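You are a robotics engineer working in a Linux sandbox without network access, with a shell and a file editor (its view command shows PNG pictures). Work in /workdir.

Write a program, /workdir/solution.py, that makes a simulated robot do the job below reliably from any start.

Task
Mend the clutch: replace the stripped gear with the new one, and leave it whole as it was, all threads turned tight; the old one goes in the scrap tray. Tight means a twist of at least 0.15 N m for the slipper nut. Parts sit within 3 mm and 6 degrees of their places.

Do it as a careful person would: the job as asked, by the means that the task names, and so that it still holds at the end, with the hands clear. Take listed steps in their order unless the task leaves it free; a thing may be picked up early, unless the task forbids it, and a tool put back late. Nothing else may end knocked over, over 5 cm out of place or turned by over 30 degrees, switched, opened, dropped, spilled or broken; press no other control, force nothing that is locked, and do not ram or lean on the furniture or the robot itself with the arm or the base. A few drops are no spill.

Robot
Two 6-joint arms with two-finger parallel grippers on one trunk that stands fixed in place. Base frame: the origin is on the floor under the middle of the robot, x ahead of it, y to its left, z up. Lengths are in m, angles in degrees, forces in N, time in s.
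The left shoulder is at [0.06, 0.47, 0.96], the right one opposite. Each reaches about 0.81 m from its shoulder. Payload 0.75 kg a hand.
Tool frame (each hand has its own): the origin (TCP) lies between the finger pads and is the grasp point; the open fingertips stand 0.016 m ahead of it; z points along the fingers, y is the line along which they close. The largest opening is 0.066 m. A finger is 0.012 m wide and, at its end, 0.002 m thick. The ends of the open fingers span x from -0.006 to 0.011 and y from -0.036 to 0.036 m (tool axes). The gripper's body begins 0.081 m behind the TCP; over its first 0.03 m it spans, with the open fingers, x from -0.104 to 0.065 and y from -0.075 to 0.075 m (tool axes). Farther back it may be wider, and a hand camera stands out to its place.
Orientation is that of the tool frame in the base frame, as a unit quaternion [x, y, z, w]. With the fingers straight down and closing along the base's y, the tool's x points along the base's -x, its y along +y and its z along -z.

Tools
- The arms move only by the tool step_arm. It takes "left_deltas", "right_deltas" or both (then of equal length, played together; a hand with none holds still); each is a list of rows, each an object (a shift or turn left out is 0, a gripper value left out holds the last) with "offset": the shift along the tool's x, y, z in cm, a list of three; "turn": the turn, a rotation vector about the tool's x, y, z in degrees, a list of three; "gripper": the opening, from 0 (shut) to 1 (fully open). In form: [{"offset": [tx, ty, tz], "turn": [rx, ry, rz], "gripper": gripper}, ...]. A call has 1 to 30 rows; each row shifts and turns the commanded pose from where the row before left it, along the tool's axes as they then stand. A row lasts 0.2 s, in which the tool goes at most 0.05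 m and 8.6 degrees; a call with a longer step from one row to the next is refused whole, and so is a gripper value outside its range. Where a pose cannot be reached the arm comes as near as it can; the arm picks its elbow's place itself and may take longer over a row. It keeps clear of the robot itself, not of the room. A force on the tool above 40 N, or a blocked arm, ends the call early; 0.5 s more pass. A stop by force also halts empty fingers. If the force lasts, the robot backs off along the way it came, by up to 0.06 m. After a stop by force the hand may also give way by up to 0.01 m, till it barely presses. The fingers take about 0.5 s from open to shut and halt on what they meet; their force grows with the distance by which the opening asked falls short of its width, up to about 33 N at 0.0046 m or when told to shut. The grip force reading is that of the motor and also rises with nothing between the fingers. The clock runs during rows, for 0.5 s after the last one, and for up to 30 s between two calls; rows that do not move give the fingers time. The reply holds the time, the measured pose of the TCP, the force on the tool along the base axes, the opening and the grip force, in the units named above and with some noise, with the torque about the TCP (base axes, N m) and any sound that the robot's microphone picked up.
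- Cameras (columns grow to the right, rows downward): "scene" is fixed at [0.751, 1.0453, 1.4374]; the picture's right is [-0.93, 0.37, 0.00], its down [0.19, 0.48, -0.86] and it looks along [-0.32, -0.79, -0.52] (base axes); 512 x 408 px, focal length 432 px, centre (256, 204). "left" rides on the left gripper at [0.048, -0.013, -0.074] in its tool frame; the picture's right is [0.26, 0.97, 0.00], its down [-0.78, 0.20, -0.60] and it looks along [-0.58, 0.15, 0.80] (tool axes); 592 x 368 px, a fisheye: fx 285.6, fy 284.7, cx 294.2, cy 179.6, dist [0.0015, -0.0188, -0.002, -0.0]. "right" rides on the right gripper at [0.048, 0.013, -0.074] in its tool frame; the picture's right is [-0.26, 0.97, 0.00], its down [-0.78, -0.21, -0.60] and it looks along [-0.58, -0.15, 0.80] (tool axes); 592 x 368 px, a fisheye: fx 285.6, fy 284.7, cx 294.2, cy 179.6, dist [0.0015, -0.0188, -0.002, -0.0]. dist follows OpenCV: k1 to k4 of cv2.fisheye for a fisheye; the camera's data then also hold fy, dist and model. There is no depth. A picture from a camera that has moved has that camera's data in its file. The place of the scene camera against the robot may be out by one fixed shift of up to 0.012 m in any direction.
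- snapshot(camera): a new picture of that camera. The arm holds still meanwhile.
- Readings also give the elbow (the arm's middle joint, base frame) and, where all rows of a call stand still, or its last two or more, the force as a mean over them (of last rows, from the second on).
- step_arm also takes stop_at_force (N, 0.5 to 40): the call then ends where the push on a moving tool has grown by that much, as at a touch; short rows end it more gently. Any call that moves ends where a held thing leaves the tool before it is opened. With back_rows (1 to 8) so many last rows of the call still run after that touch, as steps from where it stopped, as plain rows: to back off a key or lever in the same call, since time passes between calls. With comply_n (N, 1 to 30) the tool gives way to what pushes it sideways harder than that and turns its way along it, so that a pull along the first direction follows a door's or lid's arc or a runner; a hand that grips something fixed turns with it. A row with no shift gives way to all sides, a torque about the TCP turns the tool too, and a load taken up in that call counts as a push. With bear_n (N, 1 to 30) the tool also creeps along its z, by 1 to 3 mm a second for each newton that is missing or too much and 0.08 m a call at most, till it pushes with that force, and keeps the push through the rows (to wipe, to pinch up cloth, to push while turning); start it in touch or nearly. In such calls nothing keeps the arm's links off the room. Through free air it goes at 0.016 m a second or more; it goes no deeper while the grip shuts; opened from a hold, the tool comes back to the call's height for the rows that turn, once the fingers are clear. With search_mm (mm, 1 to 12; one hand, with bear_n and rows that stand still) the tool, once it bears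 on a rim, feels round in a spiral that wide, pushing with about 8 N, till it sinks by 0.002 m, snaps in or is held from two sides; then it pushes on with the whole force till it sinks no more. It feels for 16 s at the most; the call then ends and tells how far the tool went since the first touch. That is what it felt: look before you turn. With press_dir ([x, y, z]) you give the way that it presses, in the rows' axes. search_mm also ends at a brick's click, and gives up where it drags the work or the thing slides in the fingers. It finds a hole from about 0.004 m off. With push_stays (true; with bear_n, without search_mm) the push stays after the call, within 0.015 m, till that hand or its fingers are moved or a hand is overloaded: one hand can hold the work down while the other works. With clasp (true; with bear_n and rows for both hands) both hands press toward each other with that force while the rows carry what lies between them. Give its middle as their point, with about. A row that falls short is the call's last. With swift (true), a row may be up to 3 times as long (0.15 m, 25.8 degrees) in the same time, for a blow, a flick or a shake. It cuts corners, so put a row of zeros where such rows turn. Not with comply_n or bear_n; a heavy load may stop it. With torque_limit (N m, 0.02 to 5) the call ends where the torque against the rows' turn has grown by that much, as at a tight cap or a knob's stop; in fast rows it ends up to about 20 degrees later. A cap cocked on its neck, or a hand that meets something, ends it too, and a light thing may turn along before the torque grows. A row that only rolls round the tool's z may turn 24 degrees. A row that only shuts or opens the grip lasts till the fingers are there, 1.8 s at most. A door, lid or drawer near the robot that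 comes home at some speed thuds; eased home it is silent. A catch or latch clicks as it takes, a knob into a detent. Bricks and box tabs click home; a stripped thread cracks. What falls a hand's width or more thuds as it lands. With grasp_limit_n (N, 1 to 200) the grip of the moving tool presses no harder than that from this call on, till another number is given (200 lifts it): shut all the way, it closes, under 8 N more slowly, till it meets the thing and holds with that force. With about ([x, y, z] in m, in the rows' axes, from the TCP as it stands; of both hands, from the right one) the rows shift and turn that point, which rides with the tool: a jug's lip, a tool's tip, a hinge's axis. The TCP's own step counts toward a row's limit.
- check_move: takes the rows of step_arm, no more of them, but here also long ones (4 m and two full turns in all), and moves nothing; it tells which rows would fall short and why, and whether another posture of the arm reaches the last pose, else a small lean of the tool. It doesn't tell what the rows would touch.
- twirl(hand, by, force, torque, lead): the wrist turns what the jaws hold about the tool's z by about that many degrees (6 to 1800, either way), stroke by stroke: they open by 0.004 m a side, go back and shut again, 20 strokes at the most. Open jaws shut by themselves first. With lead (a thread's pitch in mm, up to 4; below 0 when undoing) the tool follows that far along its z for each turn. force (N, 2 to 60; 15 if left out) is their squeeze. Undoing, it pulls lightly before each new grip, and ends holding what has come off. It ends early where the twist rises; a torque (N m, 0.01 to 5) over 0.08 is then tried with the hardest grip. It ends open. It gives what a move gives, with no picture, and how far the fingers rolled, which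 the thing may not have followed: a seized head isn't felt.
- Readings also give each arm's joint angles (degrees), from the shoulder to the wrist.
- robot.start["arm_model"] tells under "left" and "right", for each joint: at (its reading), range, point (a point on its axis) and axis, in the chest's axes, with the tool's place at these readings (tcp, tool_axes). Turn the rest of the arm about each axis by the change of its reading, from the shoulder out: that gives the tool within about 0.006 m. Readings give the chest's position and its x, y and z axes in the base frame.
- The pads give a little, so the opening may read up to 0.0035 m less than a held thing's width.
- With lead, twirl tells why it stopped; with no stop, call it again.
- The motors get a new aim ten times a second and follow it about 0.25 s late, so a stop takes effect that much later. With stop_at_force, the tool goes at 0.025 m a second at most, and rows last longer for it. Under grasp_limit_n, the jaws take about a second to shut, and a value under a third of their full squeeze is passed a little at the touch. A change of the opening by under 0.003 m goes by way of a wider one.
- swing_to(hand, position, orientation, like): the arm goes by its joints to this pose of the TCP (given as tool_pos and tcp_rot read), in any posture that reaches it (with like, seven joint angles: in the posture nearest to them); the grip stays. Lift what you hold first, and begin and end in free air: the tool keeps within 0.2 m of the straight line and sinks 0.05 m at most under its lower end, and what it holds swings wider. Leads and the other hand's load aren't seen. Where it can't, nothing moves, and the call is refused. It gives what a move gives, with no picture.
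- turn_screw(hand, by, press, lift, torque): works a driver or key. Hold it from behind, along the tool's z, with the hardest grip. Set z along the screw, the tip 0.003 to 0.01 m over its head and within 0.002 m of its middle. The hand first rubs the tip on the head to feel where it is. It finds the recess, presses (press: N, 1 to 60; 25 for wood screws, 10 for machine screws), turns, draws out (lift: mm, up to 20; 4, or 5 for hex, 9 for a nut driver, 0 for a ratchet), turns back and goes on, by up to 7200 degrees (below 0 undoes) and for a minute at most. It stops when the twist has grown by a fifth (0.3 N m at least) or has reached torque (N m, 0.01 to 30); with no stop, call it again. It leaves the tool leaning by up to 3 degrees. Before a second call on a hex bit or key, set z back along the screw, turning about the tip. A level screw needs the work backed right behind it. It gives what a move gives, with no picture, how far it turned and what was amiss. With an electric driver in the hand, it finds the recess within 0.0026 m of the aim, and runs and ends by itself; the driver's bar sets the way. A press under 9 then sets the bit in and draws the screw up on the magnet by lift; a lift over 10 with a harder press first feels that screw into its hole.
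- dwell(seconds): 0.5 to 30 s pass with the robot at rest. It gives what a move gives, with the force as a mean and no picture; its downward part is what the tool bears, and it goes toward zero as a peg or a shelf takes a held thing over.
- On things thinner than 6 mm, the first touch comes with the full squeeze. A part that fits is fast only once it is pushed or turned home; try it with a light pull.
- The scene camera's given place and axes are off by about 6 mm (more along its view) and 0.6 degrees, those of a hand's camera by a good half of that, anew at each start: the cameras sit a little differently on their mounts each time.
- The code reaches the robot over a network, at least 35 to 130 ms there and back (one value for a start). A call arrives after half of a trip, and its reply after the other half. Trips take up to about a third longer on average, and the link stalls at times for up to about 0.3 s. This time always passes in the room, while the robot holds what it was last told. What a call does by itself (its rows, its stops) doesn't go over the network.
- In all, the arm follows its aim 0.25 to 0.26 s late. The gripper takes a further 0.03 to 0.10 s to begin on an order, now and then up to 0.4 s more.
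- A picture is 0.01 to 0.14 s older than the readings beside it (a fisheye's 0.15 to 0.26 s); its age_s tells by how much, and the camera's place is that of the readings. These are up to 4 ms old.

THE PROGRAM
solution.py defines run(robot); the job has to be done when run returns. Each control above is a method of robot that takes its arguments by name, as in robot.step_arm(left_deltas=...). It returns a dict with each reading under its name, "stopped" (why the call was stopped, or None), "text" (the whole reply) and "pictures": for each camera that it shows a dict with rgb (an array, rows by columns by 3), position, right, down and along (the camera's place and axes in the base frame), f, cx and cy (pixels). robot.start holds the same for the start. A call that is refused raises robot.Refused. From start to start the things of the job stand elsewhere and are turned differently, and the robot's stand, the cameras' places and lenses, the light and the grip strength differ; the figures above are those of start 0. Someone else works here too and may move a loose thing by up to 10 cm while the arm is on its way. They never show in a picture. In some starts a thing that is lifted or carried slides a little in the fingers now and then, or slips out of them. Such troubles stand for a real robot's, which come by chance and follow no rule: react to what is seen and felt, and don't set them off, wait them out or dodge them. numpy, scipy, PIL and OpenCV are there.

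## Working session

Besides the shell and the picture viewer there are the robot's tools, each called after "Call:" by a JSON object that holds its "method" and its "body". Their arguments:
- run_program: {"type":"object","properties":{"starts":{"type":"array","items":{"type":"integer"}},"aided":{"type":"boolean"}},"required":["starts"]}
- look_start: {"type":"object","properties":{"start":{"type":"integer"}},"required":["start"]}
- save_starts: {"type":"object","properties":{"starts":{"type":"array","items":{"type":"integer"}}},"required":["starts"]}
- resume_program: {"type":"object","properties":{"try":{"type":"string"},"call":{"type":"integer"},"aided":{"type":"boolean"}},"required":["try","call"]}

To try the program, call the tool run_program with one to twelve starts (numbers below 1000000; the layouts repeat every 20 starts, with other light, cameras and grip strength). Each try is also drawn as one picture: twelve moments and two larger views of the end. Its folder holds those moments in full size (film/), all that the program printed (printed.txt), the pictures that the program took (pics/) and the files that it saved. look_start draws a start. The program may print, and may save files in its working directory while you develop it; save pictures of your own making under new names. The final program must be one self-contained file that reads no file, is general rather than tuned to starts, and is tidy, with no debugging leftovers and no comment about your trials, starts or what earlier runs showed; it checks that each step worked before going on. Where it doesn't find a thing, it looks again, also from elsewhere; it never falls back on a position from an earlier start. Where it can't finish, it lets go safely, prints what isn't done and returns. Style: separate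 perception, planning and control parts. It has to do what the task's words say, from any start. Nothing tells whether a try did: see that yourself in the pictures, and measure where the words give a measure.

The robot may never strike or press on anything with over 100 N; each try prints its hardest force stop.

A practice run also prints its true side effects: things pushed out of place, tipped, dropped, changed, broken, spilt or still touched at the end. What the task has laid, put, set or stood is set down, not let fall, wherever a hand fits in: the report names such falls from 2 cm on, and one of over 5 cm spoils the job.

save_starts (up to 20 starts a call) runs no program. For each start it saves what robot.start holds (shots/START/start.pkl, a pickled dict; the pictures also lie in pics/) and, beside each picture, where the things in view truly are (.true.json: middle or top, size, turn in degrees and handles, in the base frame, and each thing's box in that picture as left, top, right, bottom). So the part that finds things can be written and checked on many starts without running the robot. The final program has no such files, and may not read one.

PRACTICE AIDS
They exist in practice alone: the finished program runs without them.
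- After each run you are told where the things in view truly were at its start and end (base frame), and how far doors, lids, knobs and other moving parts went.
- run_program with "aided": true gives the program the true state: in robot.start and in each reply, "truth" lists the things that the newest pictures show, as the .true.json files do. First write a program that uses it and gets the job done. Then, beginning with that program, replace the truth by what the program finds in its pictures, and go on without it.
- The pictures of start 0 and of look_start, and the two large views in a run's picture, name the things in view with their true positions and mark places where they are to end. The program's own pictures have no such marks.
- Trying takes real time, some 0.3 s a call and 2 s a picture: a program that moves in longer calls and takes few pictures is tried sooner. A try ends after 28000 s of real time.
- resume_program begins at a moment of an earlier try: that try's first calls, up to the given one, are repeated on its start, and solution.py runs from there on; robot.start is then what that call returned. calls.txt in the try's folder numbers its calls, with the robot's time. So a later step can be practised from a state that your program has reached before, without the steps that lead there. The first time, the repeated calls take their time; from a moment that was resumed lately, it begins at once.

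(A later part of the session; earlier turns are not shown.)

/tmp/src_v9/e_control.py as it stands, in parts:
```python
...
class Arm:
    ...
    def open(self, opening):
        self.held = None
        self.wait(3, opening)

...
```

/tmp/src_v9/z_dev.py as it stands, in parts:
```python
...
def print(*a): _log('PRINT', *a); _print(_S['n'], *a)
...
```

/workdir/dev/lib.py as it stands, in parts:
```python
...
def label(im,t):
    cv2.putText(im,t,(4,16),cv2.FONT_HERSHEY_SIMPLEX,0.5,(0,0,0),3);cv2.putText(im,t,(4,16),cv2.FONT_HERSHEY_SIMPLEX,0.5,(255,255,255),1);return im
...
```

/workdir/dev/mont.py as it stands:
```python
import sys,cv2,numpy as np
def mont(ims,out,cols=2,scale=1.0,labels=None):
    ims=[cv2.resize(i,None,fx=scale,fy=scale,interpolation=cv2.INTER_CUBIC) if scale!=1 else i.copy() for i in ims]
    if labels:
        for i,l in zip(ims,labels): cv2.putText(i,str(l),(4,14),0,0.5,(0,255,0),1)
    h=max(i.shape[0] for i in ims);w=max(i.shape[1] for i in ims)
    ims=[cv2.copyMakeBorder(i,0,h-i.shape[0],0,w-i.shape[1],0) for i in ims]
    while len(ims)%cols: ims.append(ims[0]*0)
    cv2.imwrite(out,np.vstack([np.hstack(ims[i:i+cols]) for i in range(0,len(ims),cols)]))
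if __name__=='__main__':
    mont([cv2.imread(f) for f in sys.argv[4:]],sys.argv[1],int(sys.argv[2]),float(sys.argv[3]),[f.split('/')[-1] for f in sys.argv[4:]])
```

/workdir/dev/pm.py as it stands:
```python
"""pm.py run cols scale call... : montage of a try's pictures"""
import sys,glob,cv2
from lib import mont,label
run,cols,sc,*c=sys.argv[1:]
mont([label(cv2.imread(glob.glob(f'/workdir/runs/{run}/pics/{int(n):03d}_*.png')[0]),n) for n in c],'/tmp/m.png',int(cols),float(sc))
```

Call:
{"method": "run_program", "body": {"starts": [422,423,424,425,426,427,428,429,430,431,432,433]}}

```text
start 422: the program ran to its end; ended at 1027 s after 933 calls; force stops 0; side effects: none; picture: runs/041_start422/film.png
truly, at the start (base frame, m): new gear middle [0.292, 0.009, 0.854], turned 17.0 degrees; pressure plate middle [0.318, 0.16, 0.925], turned -90.0 degrees; slipper spring middle [0.318, 0.16, 0.938], turned -90.0 degrees; spring retainer middle [0.318, 0.16, 0.949], turned -90.0 degrees; slipper nut middle [0.318, 0.16, 0.958], turned -90.0 degrees; stripped gear middle [0.318, 0.16, 0.915], turned -90.0 degrees; scrap tray top [0.293, -0.114, 0.854], turned -68.0 degrees; scrap tray middle [0.293, -0.114, 0.86], turned -68.0 degrees; steering wheel middle [0.516, 0.306, 1.002], turned to 0.0 degrees (shut 0.0, open 35.0); steering trim knob middle [0.557, 0.318, 1.043], turned to -0.0 degrees (shut -90.0, open 90.0); transmitter power switch middle [0.557, 0.367, 1.042], slid to 0.0 (shut 0.0, open 0.008); gearbox middle [0.328, 0.16, 0.906], turned -90.0 degrees; truing lever middle [0.576, 0.053, 1.005], turned to -0.0 degrees (shut 0.0, open 28.0); radio transmitter middle [0.56, 0.332, 0.966], turned -90.0 degrees; truer arbor middle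 [0.583, 0.03, 0.92], turned to -0.0 degrees (shut 0.0, open 360.0); sanding block middle [0.54, -0.165, 0.865], turned 0.0 degrees
truly, at the end (base frame, m): new gear middle [0.317, 0.16, 0.915], turned 66.0 degrees; pressure plate middle [0.318, 0.16, 0.925], turned -91.0 degrees; slipper spring middle [0.318, 0.159, 0.938], turned -94.0 degrees; slipper nut middle [0.318, 0.16, 0.958], turned -109.0 degrees; stripped gear middle [0.294, -0.113, 0.858], turned -115.0 degrees; scrap tray top [0.293, -0.114, 0.854], turned -68.0 degrees; steering wheel middle [0.516, 0.306, 1.002], turned to 0.0 degrees (shut 0.0, open 35.0); steering trim knob middle [0.557, 0.318, 1.043], turned to -0.0 degrees (shut -90.0, open 90.0); gearbox middle [0.328, 0.16, 0.906], turned -90.0 degrees; clutch leaflet middle [0.34, 0.637, 0.983], turned -82.0 degrees; radio transmitter middle [0.56, 0.332, 0.966], turned -90.0 degrees; scrap tray middle [0.293, -0.114, 0.86], turned -68.0 degrees; yellow-ringed spare front wheel middle [0.51, 0.2, 0.867], turned -90.0 degrees
truly, parts that move: steering wheel turns from 0 (shut) to 35 (open) degrees: 0 at the start, 0 to 0 on the way, 0 at the end; steering trim knob turns from -90 (shut) to 90 (open) degrees: -0 at the start, -0 to -0 on the way, -0 at the end; transmitter power switch slides from 0 (shut) to 8 (open) mm: 0 at the start, 0 to 0 on the way, 0 at the end; truing lever turns from 0 (shut) to 28 (open) degrees: -0 at the start, -0 to -0 on the way, -0 at the end; truer arbor turns from 0 (shut) to 360 (open) degrees: -0 at the start, -0 to -0 on the way, -0 at the end; truer switch slides from 0 (shut) to 12 (open) mm: 0 at the start, 0 to 0 on the way, 0 at the end; throttle trigger turns from 0 (shut) to 24 (open) degrees: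 -0 at the start, -0 to -0 on the way, -0 at the end
The nut is tight: it resists with 0.26 N m.
The clutch is mended.

start 423: the program ran to its end; ended at 1020 s after 860 calls; force stops 0; side effects: none; picture: runs/041_start423/film.png
truly, at the start (base frame, m): new gear middle [0.452, -0.084, 0.854], turned -144.0 degrees; pressure plate middle [0.368, 0.11, 0.925], turned -90.0 degrees; slipper spring middle [0.368, 0.11, 0.938], turned -90.0 degrees; slipper nut middle [0.368, 0.11, 0.958], turned -90.0 degrees; stripped gear middle [0.368, 0.11, 0.915], turned -90.0 degrees; scrap tray top [0.324, -0.151, 0.854], turned -92.0 degrees; scrap tray middle [0.324, -0.151, 0.86], turned -92.0 degrees; gearbox middle [0.378, 0.11, 0.906], turned -90.0 degrees; steering wheel middle [0.566, 0.256, 1.002], turned to 0.0 degrees (shut 0.0, open 35.0); steering trim knob middle [0.607, 0.268, 1.043], turned to -0.0 degrees (shut -90.0, open 90.0); transmitter power switch middle [0.607, 0.317, 1.042], slid to 0.0 (shut 0.0, open 0.008); truing lever middle [0.626, 0.003, 1.005], turned to -0.0 degrees (shut 0.0, open 28.0); radio transmitter middle [0.61, 0.282, 0.966], turned -90.0 degrees; yellow-ringed spare front wheel middle [0.56, 0.15, 0.867], turned -90.0 degrees; truer arbor middle [0.633, -0.02, 0.92], turned to -0.0 degrees (shut 0.0, open 360.0); clutch leaflet middle [0.387, 0.512, 0.983], turned -92.0 degrees
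truly, at the end (base frame, m): new gear middle [0.367, 0.11, 0.915], turned -105.0 degrees; pressure plate middle [0.367, 0.11, 0.925], turned -90.0 degrees; slipper spring middle [0.367, 0.11, 0.938], turned -78.0 degrees; slipper nut middle [0.368, 0.11, 0.958], turned -102.0 degrees; stripped gear middle [0.326, -0.151, 0.858], turned -103.0 degrees; scrap tray top [0.324, -0.151, 0.854], turned -92.0 degrees; clutch leaflet middle [0.387, 0.512, 0.983], turned -92.0 degrees; steering wheel middle [0.566, 0.256, 1.002], turned to 0.0 degrees (shut 0.0, open 35.0); scrap tray middle [0.324, -0.151, 0.86], turned -92.0 degrees; gearbox middle [0.378, 0.11, 0.906], turned -90.0 degrees; throttle trigger middle [0.61, 0.309, 0.951], turned to -0.0 degrees (shut 0.0, open 24.0); radio transmitter middle [0.61, 0.282, 0.966], turned -90.0 degrees
truly, parts that move: steering wheel turns from 0 (shut) to 35 (open) degrees: 0 at the start, 0 to 0 on the way, 0 at the end; steering trim knob turns from -90 (shut) to 90 (open) degrees: -0 at the start, -0 to -0 on the way, -0 at the end; transmitter power switch slides from 0 (shut) to 8 (open) mm: 0 at the start, 0 to 0 on the way, 0 at the end; truing lever turns from 0 (shut) to 28 (open) degrees: -0 at the start, -0 to -0 on the way, -0 at the end; truer arbor turns from 0 (shut) to 360 (open) degrees: -0 at the start, -0 to -0 on the way, -0 at the end; throttle trigger turns from 0 (shut) to 24 (open) degrees: -0 at the start, -0 to -0 on the way, -0 at the end; truer switch slides from 0 (shut) to 12 (open) mm: 0 at the start, 0 to 0 on the way, 0 at the end
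The nut is tight: it resists with 0.26 N m.
The clutch is mended.

start 424: the program ran to its end; ended at 907 s after 772 calls; force stops 0; side effects: none; picture: runs/041_start424/film.png
truly, at the start (base frame, m): new gear middle [0.474, 0.022, 0.854], turned 133.0 degrees; pressure plate middle [0.368, 0.21, 0.925], turned -90.0 degrees; slipper nut middle [0.368, 0.21, 0.958], turned -90.0 degrees; stripped gear middle [0.368, 0.21, 0.915], turned -90.0 degrees; scrap tray top [0.338, -0.051, 0.854], turned 113.0 degrees; gearbox middle [0.378, 0.21, 0.906], turned -90.0 degrees; steering wheel middle [0.566, 0.356, 1.002], turned to 0.0 degrees (shut 0.0, open 35.0); steering trim knob middle [0.607, 0.368, 1.043], turned to -0.0 degrees (shut -90.0, open 90.0); transmitter power switch middle [0.607, 0.417, 1.042], slid to 0.0 (shut 0.0, open 0.008); radio transmitter middle [0.61, 0.382, 0.966], turned -90.0 degrees; yellow-ringed spare front wheel middle [0.56, 0.25, 0.867], turned -90.0 degrees; truing lever middle [0.626, 0.103, 1.005], turned to -0.0 degrees (shut 0.0, open 28.0); clutch leaflet middle [0.397, 0.636, 0.983], turned -86.0 degrees; truer arbor middle [0.633, 0.08, 0.92], turned to -0.0 degrees (shut 0.0, open 360.0); scrap tray middle [0.338, -0.051, 0.86], turned 113.0 degrees
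truly, at the end (base frame, m): new gear middle [0.368, 0.21, 0.915], turned 172.0 degrees; pressure plate middle [0.368, 0.21, 0.925], turned -92.0 degrees; slipper spring middle [0.367, 0.21, 0.938], turned -92.0 degrees; slipper nut middle [0.368, 0.21, 0.958], turned -170.0 degrees; stripped gear middle [0.338, -0.052, 0.858], turned -77.0 degrees; scrap tray top [0.338, -0.051, 0.854], turned 113.0 degrees; gearbox middle [0.378, 0.21, 0.906], turned -90.0 degrees; clutch leaflet middle [0.397, 0.636, 0.983], turned -86.0 degrees; radio transmitter middle [0.61, 0.382, 0.966], turned -90.0 degrees; yellow-ringed spare front wheel middle [0.56, 0.25, 0.867], turned -90.0 degrees; scrap tray middle [0.338, -0.051, 0.86], turned 113.0 degrees
truly, parts that move: steering wheel turns from 0 (shut) to 35 (open) degrees: 0 at the start, 0 to 0 on the way, 0 at the end; steering trim knob turns from -90 (shut) to 90 (open) degrees: -0 at the start, -0 to -0 on the way, -0 at the end; transmitter power switch slides from 0 (shut) to 8 (open) mm: 0 at the start, 0 to 0 on the way, 0 at the end; truing lever turns from 0 (shut) to 28 (open) degrees: -0 at the start, -0 to -0 on the way, -0 at the end; truer arbor turns from 0 (shut) to 360 (open) degrees: -0 at the start, -0 to -0 on the way, -0 at the end; truer switch slides from 0 (shut) to 12 (open) mm: 0 at the start, 0 to 0 on the way, 0 at the end; throttle trigger turns from 0 (shut) to 24 (open) degrees: -0 at the start, -0 to -0 on the way, -0 at the end
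The nut is tight: it resists with 0.26 N m.
The clutch is mended.

start 425: the program ran to its end; ended at 945 s after 833 calls; force stops 0; side effects: none; picture: runs/041_start425/film.png
truly, at the start (base frame, m): new gear middle [0.391, 0.044, 0.854], turned 175.0 degrees; pressure plate middle [0.318, 0.16, 0.925], turned -90.0 degrees; slipper spring middle [0.318, 0.16, 0.938], turned -90.0 degrees; spring retainer middle [0.318, 0.16, 0.949], turned -90.0 degrees; slipper nut middle [0.318, 0.16, 0.958], turned -90.0 degrees; stripped gear middle [0.318, 0.16, 0.915], turned -90.0 degrees; scrap tray top [0.286, -0.135, 0.854], turned -112.0 degrees; steering wheel middle [0.516, 0.306, 1.002], turned to 0.0 degrees (shut 0.0, open 35.0); scrap tray middle [0.286, -0.135, 0.86], turned -112.0 degrees; steering trim knob middle [0.557, 0.318, 1.043], turned to -0.0 degrees (shut -90.0, open 90.0); transmitter power switch middle [0.557, 0.367, 1.042], slid to 0.0 (shut 0.0, open 0.008); gearbox middle [0.328, 0.16, 0.906], turned -90.0 degrees; truing lever middle [0.576, 0.053, 1.005], turned to -0.0 degrees (shut 0.0, open 28.0); radio transmitter middle [0.56, 0.332, 0.966], turned -90.0 degrees; throttle trigger middle [0.56, 0.359, 0.951], turned to -0.0 degrees (shut 0.0, open 24.0); yellow-ringed spare front wheel middle [0.51, 0.2, 0.867], turned -90.0 degrees
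truly, at the end (base frame, m): new gear middle [0.317, 0.161, 0.915], turned -144.0 degrees; pressure plate middle [0.317, 0.16, 0.925], turned -90.0 degrees; slipper spring middle [0.317, 0.161, 0.938], turned -92.0 degrees; spring retainer middle [0.318, 0.16, 0.949], turned -79.0 degrees; slipper nut middle [0.318, 0.16, 0.958], turned -140.0 degrees; stripped gear middle [0.288, -0.135, 0.858], turned -116.0 degrees; scrap tray top [0.286, -0.136, 0.854], turned -112.0 degrees; steering wheel middle [0.516, 0.306, 1.002], turned to 0.0 degrees (shut 0.0, open 35.0); steering trim knob middle [0.557, 0.318, 1.043], turned to -0.0 degrees (shut -90.0, open 90.0); gearbox middle [0.328, 0.16, 0.906], turned -90.0 degrees; clutch leaflet middle [0.339, 0.606, 0.983], turned -85.0 degrees; radio transmitter middle [0.56, 0.332, 0.966], turned -90.0 degrees; throttle trigger middle [0.56, 0.359, 0.951], turned to -0.0 degrees (shut 0.0, open 24.0); scrap tray middle [0.286, -0.136, 0.86], turned -112.0 degrees; yellow-ringed spare front wheel middle [0.51, 0.2, 0.867], turned -90.0 degrees
truly, parts that move: steering wheel turns from 0 (shut) to 35 (open) degrees: 0 at the start, 0 to 0 on the way, 0 at the end; steering trim knob turns from -90 (shut) to 90 (open) degrees: -0 at the start, -0 to -0 on the way, -0 at the end; transmitter power switch slides from 0 (shut) to 8 (open) mm: 0 at the start, 0 to 0 on the way, 0 at the end; truing lever turns from 0 (shut) to 28 (open) degrees: -0 at the start, -0 to -0 on the way, -0 at the end; throttle trigger turns from 0 (shut) to 24 (open) degrees: -0 at the start, -0 to -0 on the way, -0 at the end; truer arbor turns from 0 (shut) to 360 (open) degrees: -0 at the start, -0 to -0 on the way, -0 at the end; truer switch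 slides from 0 (shut) to 12 (open) mm: 0 at the start, 0 to 0 on the way, 0 at the end
The nut is tight: it resists with 0.26 N m.
The clutch is mended.

start 426: the program ran to its end; ended at 952 s after 823 calls; force stops 0; side effects: none; picture: runs/041_start426/film.png
truly, at the start (base frame, m): new gear middle [0.333, 0.019, 0.854], turned 29.0 degrees; pressure plate middle [0.318, 0.16, 0.925], turned -90.0 degrees; slipper spring middle [0.318, 0.16, 0.938], turned -90.0 degrees; spring retainer middle [0.318, 0.16, 0.949], turned -90.0 degrees; slipper nut middle [0.318, 0.16, 0.958], turned -90.0 degrees; stripped gear middle [0.318, 0.16, 0.915], turned -90.0 degrees; scrap tray top [0.409, -0.101, 0.854], turned -75.0 degrees; steering wheel middle [0.516, 0.306, 1.002], turned to 0.0 degrees (shut 0.0, open 35.0); steering trim knob middle [0.557, 0.318, 1.043], turned to -0.0 degrees (shut -90.0, open 90.0); transmitter power switch middle [0.557, 0.367, 1.042], slid to 0.0 (shut 0.0, open 0.008); clutch leaflet middle [0.343, 0.561, 0.983], turned -95.0 degrees; radio transmitter middle [0.56, 0.332, 0.966], turned -90.0 degrees; throttle trigger middle [0.56, 0.359, 0.951], turned to -0.0 degrees (shut 0.0, open 24.0); scrap tray middle [0.409, -0.101, 0.86], turned -75.0 degrees; gearbox middle [0.328, 0.16, 0.906], turned -90.0 degrees; truing lever middle [0.576, 0.053, 1.005], turned to -0.0 degrees (shut 0.0, open 28.0)
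truly, at the end (base frame, m): new gear middle [0.316, 0.161, 0.915], turned 78.0 degrees; pressure plate middle [0.316, 0.16, 0.925], turned -93.0 degrees; slipper spring middle [0.315, 0.16, 0.938], turned -93.0 degrees; slipper nut middle [0.316, 0.16, 0.958], turned -107.0 degrees; stripped gear middle [0.411, -0.1, 0.858], turned -116.0 degrees; scrap tray top [0.409, -0.101, 0.854], turned -75.0 degrees; steering wheel middle [0.516, 0.306, 1.002], turned to 0.0 degrees (shut 0.0, open 35.0); steering trim knob middle [0.557, 0.318, 1.043], turned to -0.0 degrees (shut -90.0, open 90.0); clutch leaflet middle [0.343, 0.561, 0.983], turned -95.0 degrees; gearbox middle [0.326, 0.16, 0.906], turned -91.0 degrees; radio transmitter middle [0.56, 0.332, 0.966], turned -90.0 degrees; throttle trigger middle [0.56, 0.359, 0.951], turned to -0.0 degrees (shut 0.0, open 24.0); yellow-ringed spare front wheel middle [0.51, 0.2, 0.867], turned -90.0 degrees; scrap tray middle [0.409, -0.101, 0.86], turned -75.0 degrees
truly, parts that move: steering wheel turns from 0 (shut) to 35 (open) degrees: 0 at the start, 0 to 0 on the way, 0 at the end; steering trim knob turns from -90 (shut) to 90 (open) degrees: -0 at the start, -0 to -0 on the way, -0 at the end; transmitter power switch slides from 0 (shut) to 8 (open) mm: 0 at the start, 0 to 0 on the way, 0 at the end; throttle trigger turns from 0 (shut) to 24 (open) degrees: -0 at the start, -0 to -0 on the way, -0 at the end; truing lever turns from 0 (shut) to 28 (open) degrees: -0 at the start, -0 to -0 on the way, -0 at the end; truer switch slides from 0 (shut) to 12 (open) mm: 0 at the start, 0 to 0 on the way, 0 at the end; truer arbor turns from 0 (shut) to 360 (open) degrees: -0 at the start, -0 to -0 on the way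, -0 at the end
The nut is tight: it resists with 0.27 N m.
The clutch is mended.

start 427: the program ran to its end; ended at 939 s after 835 calls; force stops 0; side effects: none; picture: runs/041_start427/film.png
truly, at the start (base frame, m): new gear middle [0.54, 0.129, 0.854], turned -168.0 degrees; pressure plate middle [0.418, 0.21, 0.925], turned -90.0 degrees; slipper spring middle [0.418, 0.21, 0.938], turned -90.0 degrees; slipper nut middle [0.418, 0.21, 0.958], turned -90.0 degrees; stripped gear middle [0.418, 0.21, 0.915], turned -90.0 degrees; scrap tray top [0.495, -0.007, 0.854], turned 38.0 degrees; gearbox middle [0.428, 0.21, 0.906], turned -90.0 degrees; steering wheel middle [0.616, 0.356, 1.002], turned to 0.0 degrees (shut 0.0, open 35.0); steering trim knob middle [0.657, 0.368, 1.043], turned to -0.0 degrees (shut -90.0, open 90.0); transmitter power switch middle [0.657, 0.417, 1.042], slid to 0.0 (shut 0.0, open 0.008); yellow-ringed spare front wheel middle [0.61, 0.25, 0.867], turned -90.0 degrees; radio transmitter middle [0.66, 0.382, 0.966], turned -90.0 degrees; truing lever middle [0.676, 0.103, 1.005], turned to -0.0 degrees (shut 0.0, open 28.0); scrap tray middle [0.495, -0.007, 0.86], turned 38.0 degrees
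truly, at the end (base frame, m): new gear middle [0.418, 0.21, 0.915], turned -105.0 degrees; pressure plate middle [0.417, 0.21, 0.925], turned -97.0 degrees; slipper spring middle [0.417, 0.211, 0.938], turned -101.0 degrees; slipper nut middle [0.418, 0.21, 0.958], turned -104.0 degrees; stripped gear middle [0.494, -0.005, 0.858], turned -102.0 degrees; scrap tray top [0.495, -0.007, 0.854], turned 38.0 degrees; gearbox middle [0.428, 0.21, 0.906], turned -90.0 degrees; steering wheel middle [0.616, 0.356, 1.002], turned to 0.0 degrees (shut 0.0, open 35.0); steering trim knob middle [0.657, 0.368, 1.043], turned to -0.0 degrees (shut -90.0, open 90.0)
truly, parts that move: steering wheel turns from 0 (shut) to 35 (open) degrees: 0 at the start, 0 to 0 on the way, 0 at the end; steering trim knob turns from -90 (shut) to 90 (open) degrees: -0 at the start, -0 to -0 on the way, -0 at the end; transmitter power switch slides from 0 (shut) to 8 (open) mm: 0 at the start, 0 to 0 on the way, 0 at the end; truing lever turns from 0 (shut) to 28 (open) degrees: -0 at the start, -0 to -0 on the way, -0 at the end; truer arbor turns from 0 (shut) to 360 (open) degrees: -0 at the start, -0 to -0 on the way, -0 at the end; truer switch slides from 0 (shut) to 12 (open) mm: 0 at the start, 0 to 0 on the way, 0 at the end; throttle trigger turns from 0 (shut) to 24 (open) degrees: -0 at the start, -0 to -0 on the way, -0 at the end
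The nut is tight: it resists with 0.27 N m.
The clutch is mended.

start 428: the program ran to its end; ended at 1120 s after 902 calls; force stops 0; side effects: none; picture: runs/041_start428/film.png
truly, at the start (base frame, m): new gear middle [0.438, 0.015, 0.854], turned -136.0 degrees; pressure plate middle [0.318, 0.11, 0.925], turned -90.0 degrees; slipper spring middle [0.318, 0.11, 0.938], turned -90.0 degrees; spring retainer middle [0.318, 0.11, 0.949], turned -90.0 degrees; slipper nut middle [0.318, 0.11, 0.958], turned -90.0 degrees; stripped gear middle [0.318, 0.11, 0.915], turned -90.0 degrees; scrap tray top [0.415, -0.173, 0.854], turned -93.0 degrees; gearbox middle [0.328, 0.11, 0.906], turned -90.0 degrees; steering wheel middle [0.516, 0.256, 1.002], turned to 0.0 degrees (shut 0.0, open 35.0); steering trim knob middle [0.557, 0.268, 1.043], turned to -0.0 degrees (shut -90.0, open 90.0); transmitter power switch middle [0.557, 0.317, 1.042], slid to 0.0 (shut 0.0, open 0.008); scrap tray middle [0.415, -0.173, 0.86], turned -93.0 degrees; radio transmitter middle [0.56, 0.282, 0.966], turned -90.0 degrees; yellow-ringed spare front wheel middle [0.51, 0.15, 0.867], turned -90.0 degrees; throttle trigger middle [0.56, 0.309, 0.951], turned to -0.0 degrees (shut 0.0, open 24.0); truing lever middle [0.576, 0.003, 1.005], turned to -0.0 degrees (shut 0.0, open 28.0)
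truly, at the end (base frame, m): new gear middle [0.317, 0.111, 0.915], turned -82.0 degrees; pressure plate middle [0.317, 0.111, 0.925], turned -89.0 degrees; slipper spring middle [0.316, 0.111, 0.938], turned -10.0 degrees; slipper nut middle [0.317, 0.111, 0.958], turned -172.0 degrees; stripped gear middle [0.414, -0.171, 0.858], turned -42.0 degrees; scrap tray top [0.415, -0.173, 0.854], turned -93.0 degrees; clutch leaflet middle [0.336, 0.506, 0.983], turned -95.0 degrees; steering wheel middle [0.516, 0.256, 1.002], turned to 0.0 degrees (shut 0.0, open 35.0); throttle trigger middle [0.56, 0.309, 0.951], turned to -0.0 degrees (shut 0.0, open 24.0); radio transmitter middle [0.56, 0.282, 0.966], turned -90.0 degrees; gearbox middle [0.327, 0.111, 0.906], turned -91.0 degrees; scrap tray middle [0.415, -0.173, 0.86], turned -93.0 degrees; sanding block middle [0.54, -0.215, 0.865], turned 0.0 degrees; yellow-ringed spare front wheel middle [0.51, 0.15, 0.867], turned -90.0 degrees
truly, parts that move: steering wheel turns from 0 (shut) to 35 (open) degrees: 0 at the start, 0 to 0 on the way, 0 at the end; steering trim knob turns from -90 (shut) to 90 (open) degrees: -0 at the start, -0 to -0 on the way, -0 at the end; transmitter power switch slides from 0 (shut) to 8 (open) mm: 0 at the start, 0 to 0 on the way, 0 at the end; throttle trigger turns from 0 (shut) to 24 (open) degrees: -0 at the start, -0 to -0 on the way, -0 at the end; truing lever turns from 0 (shut) to 28 (open) degrees: -0 at the start, -0 to -0 on the way, -0 at the end; truer arbor turns from 0 (shut) to 360 (open) degrees: -0 at the start, -0 to -0 on the way, -0 at the end; truer switch slides from 0 (shut) to 12 (open) mm: 0 at the start, 0 to 0 on the way, 0 at the end
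The nut is tight: it resists with 0.27 N m.
The clutch is mended.

start 429: the program ran to its end; ended at 1107 s after 913 calls; force stops 0; side effects: none; picture: runs/041_start429/film.png
truly, at the start (base frame, m): new gear middle [0.447, -0.033, 0.854], turned -15.0 degrees; pressure plate middle [0.318, 0.06, 0.925], turned -90.0 degrees; slipper spring middle [0.318, 0.06, 0.938], turned -90.0 degrees; spring retainer middle [0.318, 0.06, 0.949], turned -90.0 degrees; slipper nut middle [0.318, 0.06, 0.958], turned -90.0 degrees; stripped gear middle [0.318, 0.06, 0.915], turned -90.0 degrees; scrap tray top [0.296, -0.202, 0.854], turned -33.0 degrees; gearbox middle [0.328, 0.06, 0.906], turned -90.0 degrees; scrap tray middle [0.296, -0.202, 0.86], turned -33.0 degrees; steering wheel middle [0.516, 0.206, 1.002], turned to 0.0 degrees (shut 0.0, open 35.0); steering trim knob middle [0.557, 0.218, 1.043], turned to -0.0 degrees (shut -90.0, open 90.0); truing lever middle [0.575, -0.047, 1.005], turned to -0.0 degrees (shut 0.0, open 28.0); yellow-ringed spare front wheel middle [0.51, 0.1, 0.867], turned -90.0 degrees; transmitter power switch middle [0.557, 0.267, 1.042], slid to 0.0 (shut 0.0, open 0.008); radio transmitter middle [0.56, 0.232, 0.966], turned -90.0 degrees; truer switch middle [0.544, 0.004, 0.89], slid to 0.0 (shut 0.0, open 0.012)
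truly, at the end (base frame, m): new gear middle [0.318, 0.061, 0.915], turned -11.0 degrees; pressure plate middle [0.318, 0.06, 0.925], turned -90.0 degrees; slipper spring middle [0.318, 0.061, 0.938], turned -93.0 degrees; slipper nut middle [0.318, 0.06, 0.958], turned -112.0 degrees; stripped gear middle [0.296, -0.201, 0.858], turned -138.0 degrees; scrap tray top [0.296, -0.202, 0.854], turned -33.0 degrees; clutch leaflet middle [0.341, 0.548, 0.983], turned -85.0 degrees; scrap tray middle [0.296, -0.202, 0.86], turned -33.0 degrees; steering wheel middle [0.516, 0.206, 1.002], turned to 0.0 degrees (shut 0.0, open 35.0); steering trim knob middle [0.557, 0.218, 1.043], turned to -0.0 degrees (shut -90.0, open 90.0); radio transmitter middle [0.56, 0.232, 0.966], turned -90.0 degrees; sanding block middle [0.54, -0.265, 0.865], turned 0.0 degrees; gearbox middle [0.328, 0.06, 0.906], turned -90.0 degrees
truly, parts that move: steering wheel turns from 0 (shut) to 35 (open) degrees: 0 at the start, 0 to 0 on the way, 0 at the end; steering trim knob turns from -90 (shut) to 90 (open) degrees: -0 at the start, -0 to -0 on the way, -0 at the end; truing lever turns from 0 (shut) to 28 (open) degrees: -0 at the start, -0 to -0 on the way, -0 at the end; transmitter power switch slides from 0 (shut) to 8 (open) mm: 0 at the start, 0 to 0 on the way, 0 at the end; truer switch slides from 0 (shut) to 12 (open) mm: 0 at the start, 0 to 0 on the way, 0 at the end; truer arbor turns from 0 (shut) to 360 (open) degrees: -0 at the start, -0 to -0 on the way, -0 at the end; throttle trigger turns from 0 (shut) to 24 (open) degrees: -0 at the start, -0 to -0 on the way, -0 at the end
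The nut is tight: it resists with 0.25 N m.
The clutch is mended.

start 430: the program ran to its end; ended at 1106 s after 923 calls; force stops 0; side effects: none; picture: runs/041_start430/film.png
truly, at the start (base frame, m): new gear middle [0.494, -0.09, 0.854], turned 29.0 degrees; pressure plate middle [0.368, 0.11, 0.925], turned -90.0 degrees; slipper spring middle [0.368, 0.11, 0.938], turned -90.0 degrees; slipper nut middle [0.368, 0.11, 0.958], turned -90.0 degrees; stripped gear middle [0.368, 0.11, 0.915], turned -90.0 degrees; scrap tray top [0.376, -0.13, 0.854], turned 100.0 degrees; steering wheel middle [0.566, 0.256, 1.002], turned to 0.0 degrees (shut 0.0, open 35.0); gearbox middle [0.378, 0.11, 0.906], turned -90.0 degrees; scrap tray middle [0.376, -0.13, 0.86], turned 100.0 degrees; steering trim knob middle [0.607, 0.268, 1.043], turned to -0.0 degrees (shut -90.0, open 90.0); transmitter power switch middle [0.607, 0.317, 1.042], slid to 0.0 (shut 0.0, open 0.008); clutch leaflet middle [0.409, 0.495, 0.983], turned -93.0 degrees; radio transmitter middle [0.61, 0.282, 0.966], turned -90.0 degrees; throttle trigger middle [0.61, 0.309, 0.951], turned to -0.0 degrees (shut 0.0, open 24.0); yellow-ringed spare front wheel middle [0.56, 0.15, 0.867], turned -90.0 degrees; truing lever middle [0.626, 0.003, 1.005], turned to -0.0 degrees (shut 0.0, open 28.0)
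truly, at the end (base frame, m): new gear middle [0.367, 0.11, 0.915], turned 78.0 degrees; pressure plate middle [0.367, 0.11, 0.925], turned -93.0 degrees; slipper spring middle [0.367, 0.111, 0.938], turned -93.0 degrees; slipper nut middle [0.367, 0.11, 0.958], turned -58.0 degrees; clutch leaflet middle [0.409, 0.495, 0.983], turned -93.0 degrees; steering wheel middle [0.566, 0.256, 1.002], turned to 0.0 degrees (shut 0.0, open 35.0); steering trim knob middle [0.607, 0.268, 1.043], turned to -0.0 degrees (shut -90.0, open 90.0); gearbox middle [0.377, 0.11, 0.906], turned -90.0 degrees; scrap tray middle [0.375, -0.129, 0.86], turned 100.0 degrees; throttle trigger middle [0.61, 0.309, 0.951], turned to -0.0 degrees (shut 0.0, open 24.0); radio transmitter middle [0.61, 0.282, 0.966], turned -90.0 degrees
truly, parts that move: steering wheel turns from 0 (shut) to 35 (open) degrees: 0 at the start, 0 to 0 on the way, 0 at the end; steering trim knob turns from -90 (shut) to 90 (open) degrees: -0 at the start, -0 to -0 on the way, -0 at the end; transmitter power switch slides from 0 (shut) to 8 (open) mm: 0 at the start, 0 to 0 on the way, 0 at the end; throttle trigger turns from 0 (shut) to 24 (open) degrees: -0 at the start, -0 to -0 on the way, -0 at the end; truing lever turns from 0 (shut) to 28 (open) degrees: -0 at the start, -0 to -0 on the way, -0 at the end; truer switch slides from 0 (shut) to 12 (open) mm: 0 at the start, 0 to 0 on the way, 0 at the end; truer arbor turns from 0 (shut) to 360 (open) degrees: -0 at the start, -0 to -0 on the way, -0 at the end
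The nut is tight: it resists with 0.26 N m.
The clutch is mended.

start 431: the program ran to its end; ended at 1011 s after 849 calls; force stops 0; side effects: none; picture: runs/041_start431/film.png
truly, at the start (base frame, m): new gear middle [0.337, -0.047, 0.854], turned 13.0 degrees; pressure plate middle [0.368, 0.11, 0.925], turned -90.0 degrees; slipper spring middle [0.368, 0.11, 0.938], turned -90.0 degrees; spring retainer middle [0.368, 0.11, 0.949], turned -90.0 degrees; slipper nut middle [0.368, 0.11, 0.958], turned -90.0 degrees; stripped gear middle [0.368, 0.11, 0.915], turned -90.0 degrees; scrap tray top [0.378, -0.176, 0.854], turned 102.0 degrees; gearbox middle [0.378, 0.11, 0.906], turned -90.0 degrees; steering wheel middle [0.566, 0.256, 1.002], turned to 0.0 degrees (shut 0.0, open 35.0); scrap tray middle [0.378, -0.176, 0.86], turned 102.0 degrees; steering trim knob middle [0.607, 0.268, 1.043], turned to -0.0 degrees (shut -90.0, open 90.0); yellow-ringed spare front wheel middle [0.56, 0.15, 0.867], turned -90.0 degrees; transmitter power switch middle [0.607, 0.317, 1.042], slid to 0.0 (shut 0.0, open 0.008); radio transmitter middle [0.61, 0.282, 0.966], turned -90.0 degrees; throttle trigger middle [0.61, 0.309, 0.951], turned to -0.0 degrees (shut 0.0, open 24.0); truing lever middle [0.626, 0.003, 1.005], turned to -0.0 degrees (shut 0.0, open 28.0)
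truly, at the end (base frame, m): new gear middle [0.367, 0.111, 0.915], turned 62.0 degrees; pressure plate middle [0.368, 0.111, 0.925], turned -99.0 degrees; slipper spring middle [0.367, 0.111, 0.938], turned -92.0 degrees; slipper nut middle [0.368, 0.11, 0.958], turned -25.0 degrees; stripped gear middle [0.376, -0.176, 0.858], turned -162.0 degrees; scrap tray top [0.378, -0.176, 0.854], turned 102.0 degrees; clutch leaflet middle [0.382, 0.536, 0.983], turned -86.0 degrees; steering wheel middle [0.566, 0.256, 1.002], turned to 0.0 degrees (shut 0.0, open 35.0); steering trim knob middle [0.607, 0.268, 1.043], turned to -0.0 degrees (shut -90.0, open 90.0); scrap tray middle [0.378, -0.176, 0.86], turned 102.0 degrees; gearbox middle [0.378, 0.11, 0.906], turned -90.0 degrees; throttle trigger middle [0.61, 0.309, 0.951], turned to -0.0 degrees (shut 0.0, open 24.0); radio transmitter middle [0.61, 0.282, 0.966], turned -90.0 degrees
truly, parts that move: steering wheel turns from 0 (shut) to 35 (open) degrees: 0 at the start, 0 to 0 on the way, 0 at the end; steering trim knob turns from -90 (shut) to 90 (open) degrees: -0 at the start, -0 to -0 on the way, -0 at the end; transmitter power switch slides from 0 (shut) to 8 (open) mm: 0 at the start, 0 to 0 on the way, 0 at the end; throttle trigger turns from 0 (shut) to 24 (open) degrees: -0 at the start, -0 to -0 on the way, -0 at the end; truing lever turns from 0 (shut) to 28 (open) degrees: -0 at the start, -0 to -0 on the way, -0 at the end; truer arbor turns from 0 (shut) to 360 (open) degrees: -0 at the start, -0 to -0 on the way, -0 at the end; truer switch slides from 0 (shut) to 12 (open) mm: 0 at the start, 0 to 0 on the way, 0 at the end
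Setback: the pressure plate has left the fingers.
The nut is tight: it resists with 0.26 N m.
The clutch is mended.

start 432: the program ran to its end; ended at 894 s after 782 calls; force stops 0; side effects: none; picture: runs/041_start432/film.png
truly, at the start (base frame, m): new gear middle [0.473, 0.047, 0.854], turned 86.0 degrees; pressure plate middle [0.368, 0.16, 0.925], turned -90.0 degrees; slipper spring middle [0.368, 0.16, 0.938], turned -90.0 degrees; spring retainer middle [0.368, 0.16, 0.949], turned -90.0 degrees; slipper nut middle [0.368, 0.16, 0.958], turned -90.0 degrees; stripped gear middle [0.368, 0.16, 0.915], turned -90.0 degrees; scrap tray top [0.351, -0.029, 0.854], turned -62.0 degrees; scrap tray middle [0.351, -0.029, 0.86], turned -62.0 degrees; steering wheel middle [0.566, 0.306, 1.002], turned to 0.0 degrees (shut 0.0, open 35.0); transmitter power switch middle [0.607, 0.367, 1.042], slid to 0.0 (shut 0.0, open 0.008); steering trim knob middle [0.607, 0.318, 1.043], turned to -0.0 degrees (shut -90.0, open 90.0); gearbox middle [0.378, 0.16, 0.906], turned -90.0 degrees; clutch leaflet middle [0.375, 0.593, 0.983], turned -91.0 degrees; throttle trigger middle [0.61, 0.359, 0.951], turned to -0.0 degrees (shut 0.0, open 24.0); radio transmitter middle [0.61, 0.332, 0.966], turned -90.0 degrees; truing lever middle [0.626, 0.053, 1.005], turned to -0.0 degrees (shut 0.0, open 28.0)
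truly, at the end (base frame, m): new gear middle [0.367, 0.161, 0.915], turned 137.0 degrees; pressure plate middle [0.367, 0.161, 0.925], turned -138.0 degrees; slipper spring middle [0.367, 0.161, 0.938], turned -79.0 degrees; slipper nut middle [0.367, 0.16, 0.958], turned -106.0 degrees; stripped gear middle [0.351, -0.029, 0.858], turned -66.0 degrees; scrap tray top [0.351, -0.029, 0.854], turned -62.0 degrees; steering wheel middle [0.566, 0.306, 1.002], turned to 0.0 degrees (shut 0.0, open 35.0); clutch leaflet middle [0.375, 0.593, 0.983], turned -91.0 degrees; transmitter power switch middle [0.607, 0.367, 1.042], slid to 0.0 (shut 0.0, open 0.008); steering trim knob middle [0.607, 0.318, 1.043], turned to -0.0 degrees (shut -90.0, open 90.0); gearbox middle [0.377, 0.16, 0.906], turned -90.0 degrees; throttle trigger middle [0.61, 0.359, 0.951], turned to -0.0 degrees (shut 0.0, open 24.0); radio transmitter middle [0.61, 0.332, 0.966], turned -90.0 degrees
truly, parts that move: steering wheel turns from 0 (shut) to 35 (open) degrees: 0 at the start, 0 to 0 on the way, 0 at the end; transmitter power switch slides from 0 (shut) to 8 (open) mm: 0 at the start, 0 to 0 on the way, 0 at the end; steering trim knob turns from -90 (shut) to 90 (open) degrees: -0 at the start, -0 to -0 on the way, -0 at the end; throttle trigger turns from 0 (shut) to 24 (open) degrees: -0 at the start, -0 to -0 on the way, -0 at the end; truing lever turns from 0 (shut) to 28 (open) degrees: -0 at the start, -0 to -0 on the way, -0 at the end; truer arbor turns from 0 (shut) to 360 (open) degrees: -0 at the start, -0 to -0 on the way, -0 at the end; truer switch slides from 0 (shut) to 12 (open) mm: 0 at the start, 0 to 0 on the way, 0 at the end
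The nut is tight: it resists with 0.27 N m.
The clutch is mended.

start 433: the program ran to its end; ended at 933 s after 767 calls; force stops 0; side effects: none; picture: runs/041_start433/film.png
truly, at the start (base frame, m): new gear middle [0.482, -0.05, 0.854], turned 136.0 degrees; pressure plate middle [0.368, 0.16, 0.925], turned -90.0 degrees; slipper spring middle [0.368, 0.16, 0.938], turned -90.0 degrees; slipper nut middle [0.368, 0.16, 0.958], turned -90.0 degrees; stripped gear middle [0.368, 0.16, 0.915], turned -90.0 degrees; scrap tray top [0.367, -0.048, 0.854], turned -96.0 degrees; steering wheel middle [0.566, 0.306, 1.002], turned to 0.0 degrees (shut 0.0, open 35.0); gearbox middle [0.378, 0.16, 0.906], turned -90.0 degrees; steering trim knob middle [0.607, 0.318, 1.043], turned to -0.0 degrees (shut -90.0, open 90.0); transmitter power switch middle [0.607, 0.367, 1.042], slid to 0.0 (shut 0.0, open 0.008); radio transmitter middle [0.61, 0.332, 0.966], turned -90.0 degrees; yellow-ringed spare front wheel middle [0.56, 0.2, 0.867], turned -90.0 degrees; clutch leaflet middle [0.414, 0.595, 0.983], turned -90.0 degrees; scrap tray middle [0.367, -0.048, 0.86], turned -96.0 degrees
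truly, at the end (base frame, m): new gear middle [0.366, 0.16, 0.915], turned -141.0 degrees; pressure plate middle [0.366, 0.16, 0.925], turned -72.0 degrees; slipper spring middle [0.366, 0.16, 0.938], turned -95.0 degrees; slipper nut middle [0.367, 0.16, 0.958], turned -96.0 degrees; stripped gear middle [0.366, -0.046, 0.858], turned -92.0 degrees; scrap tray top [0.367, -0.048, 0.854], turned -96.0 degrees; steering wheel middle [0.566, 0.306, 1.002], turned to 0.0 degrees (shut 0.0, open 35.0); clutch leaflet middle [0.414, 0.595, 0.983], turned -90.0 degrees; gearbox middle [0.377, 0.159, 0.906], turned -91.0 degrees; radio transmitter middle [0.61, 0.332, 0.966], turned -90.0 degrees
truly, parts that move: steering wheel turns from 0 (shut) to 35 (open) degrees: 0 at the start, 0 to 0 on the way, 0 at the end; steering trim knob turns from -90 (shut) to 90 (open) degrees: -0 at the start, -0 to -0 on the way, -0 at the end; transmitter power switch slides from 0 (shut) to 8 (open) mm: 0 at the start, 0 to 0 on the way, 0 at the end; truing lever turns from 0 (shut) to 28 (open) degrees: -0 at the start, -0 to -0 on the way, -0 at the end; truer arbor turns from 0 (shut) to 360 (open) degrees: -0 at the start, -0 to -0 on the way, -0 at the end; truer switch slides from 0 (shut) to 12 (open) mm: 0 at the start, 0 to 0 on the way, 0 at the end; throttle trigger turns from 0 (shut) to 24 (open) degrees: -0 at the start, -0 to -0 on the way, -0 at the end
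The nut is tight: it resists with 0.25 N m.
The clutch is mended.
```

View /workdir/runs/041_start430/film.png

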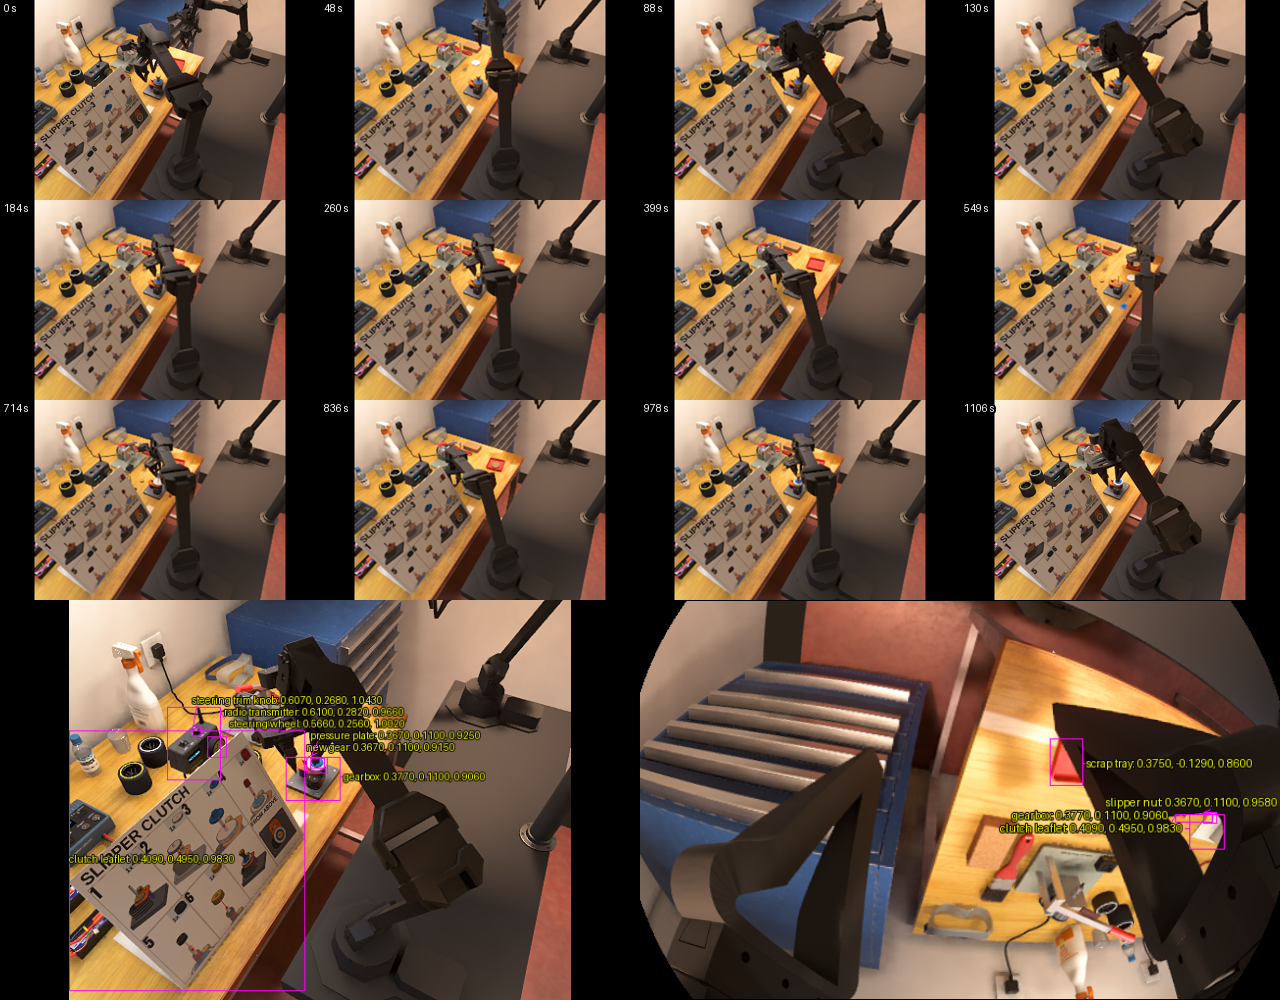

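```bash
cd /workdir && for s in 422 430 431; do ls runs/041_start$s/pics/*.png | wc -l; done; ls runs/041_start430/pics/*.png | xargs -n1 basename | tr '\n' ' '; echo; ls runs/041_start431/pics/*.png | xargs -n1 basename | tr '\n' ' '; ls runs/041_start430/film; python -c "
import cv2,glob
for f in sorted(glob.glob('runs/041_start430/film/*')): print(f,cv2.imread(f).shape)" | tail -2
```

```text
73
73
79
000_left.png 000_right.png 000_scene.png 008_left.png 012_left.png 014_left.png 017_left.png 019_left.png 022_left.png 025_left.png 028_left.png 030_left.png 035_left.png 039_left.png 041_left.png 050_right.png 053_right.png 057_right.png 061_right.png 064_right.png 067_right.png 069_right.png 073_right.png 094_right.png 117_right.png 125_left.png 129_left.png 144_left.png 153_left.png 163_left.png 176_left.png 192_left.png 201_left.png 216_left.png 227_left.png 231_left.png 249_left.png 274_left.png 279_left.png 298_left.png 318_left.png 323_left.png 345_left.png 360_left.png 365_left.png 388_left.png 403_left.png 408_left.png 431_left.png 470_left.png 476_left.png 506_left.png 562_left.png 566_left.png 590_left.png 635_left.png 639_left.png 665_left.png 706_left.png 710_left.png 735_left.png 773_left.png 778_left.png 795_left.png 823_left.png 825_left.png 837_left.png 853_left.png 870_left.png 877_left.png 886_left.png 897_left.png 938_left.png 
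000_left.png 000_right.png 000_scene.png 008_left.png 012_left.png 014_left.png 017_left.png 019_left.png 022_left.png 025_left.png 028_left.png 030_left.png 033_left.png 035_left.png 038_left.png 042_left.png 066_left.png 087_left.png 093_left.png 098_left.png 112_left.png 131_left.png 142_left.png 153_left.png 160_left.png 172_left.png 179_left.png 189_left.png 194_left.png 211_left.png 227_left.png 233_left.png 248_left.png 263_left.png 268_left.png 287_left.png 298_left.png 303_left.png 326_left.png 342_left.png 347_left.png 369_left.png 384_left.png 390_right.png 392_right.png 394_right.png 399_right.png 401_right.png 405_right.png 408_right.png 423_right.png 437_right.png 443_left.png 466_left.png 522_left.png 526_left.png 542_left.png 561_left.png 567_left.png 585_left.png 624_left.png 628_left.png 649_left.png 688_left.png 692_left.png 696_left.png 699_left.png 702_left.png 726_left.png 756_left.png 758_left.png 771_left.png 784_left.png 790_left.png 799_left.png 807_left.png 822_left.png 830_left.png 865_left.png 00_0s.png
01_48s.png
02_88s.png
03_130s.png
04_184s.png
05_260s.png
06_399s.png
07_549s.png
08_714s.png
09_836s.png
10_978s.png
11_1106s.png
runs/041_start430/film/10_978s.png (400, 640, 3)
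runs/041_start430/film/11_1106s.png (400, 640, 3)
```

```bash
cd /workdir && cat > /tmp/chk.py <<'E'
import sys,glob,cv2,json,numpy as np,os
sys.path.insert(0,'/workdir/dev')
from lib import mont,label
run=sys.argv[1]; ims=[]
for d in sorted(glob.glob(f'/workdir/runs/{run}_start*')):
    fs=sorted(glob.glob(d+'/pics/*_left.png'),key=lambda f:int(os.path.basename(f).split('_')[0]))
    pos=[np.array(json.load(open(f[:-4]+'.json'))['position']) for f in fs]
    # last low picture = the nut on the bench; the one before = retainer seated
    low=[i for i,p in enumerate(pos) if p[2]<1.01][-1]
    im=cv2.imread(fs[low-1])[120:300,200:400]
    ims.append(label(cv2.resize(im,None,fx=1.6,fy=1.6,interpolation=cv2.INTER_CUBIC),d[-3:]))
mont(ims,'/tmp/ret.png',4,1)
E
python /tmp/chk.py 041 && python dev/pm.py 041_start430 2 1 476 506 && cp /tmp/m.png /tmp/m430.png && python dev/pm.py 041_start431 3 0.7 526 542 561 567 585 624 628 649 688
```

```text
(no output)
```

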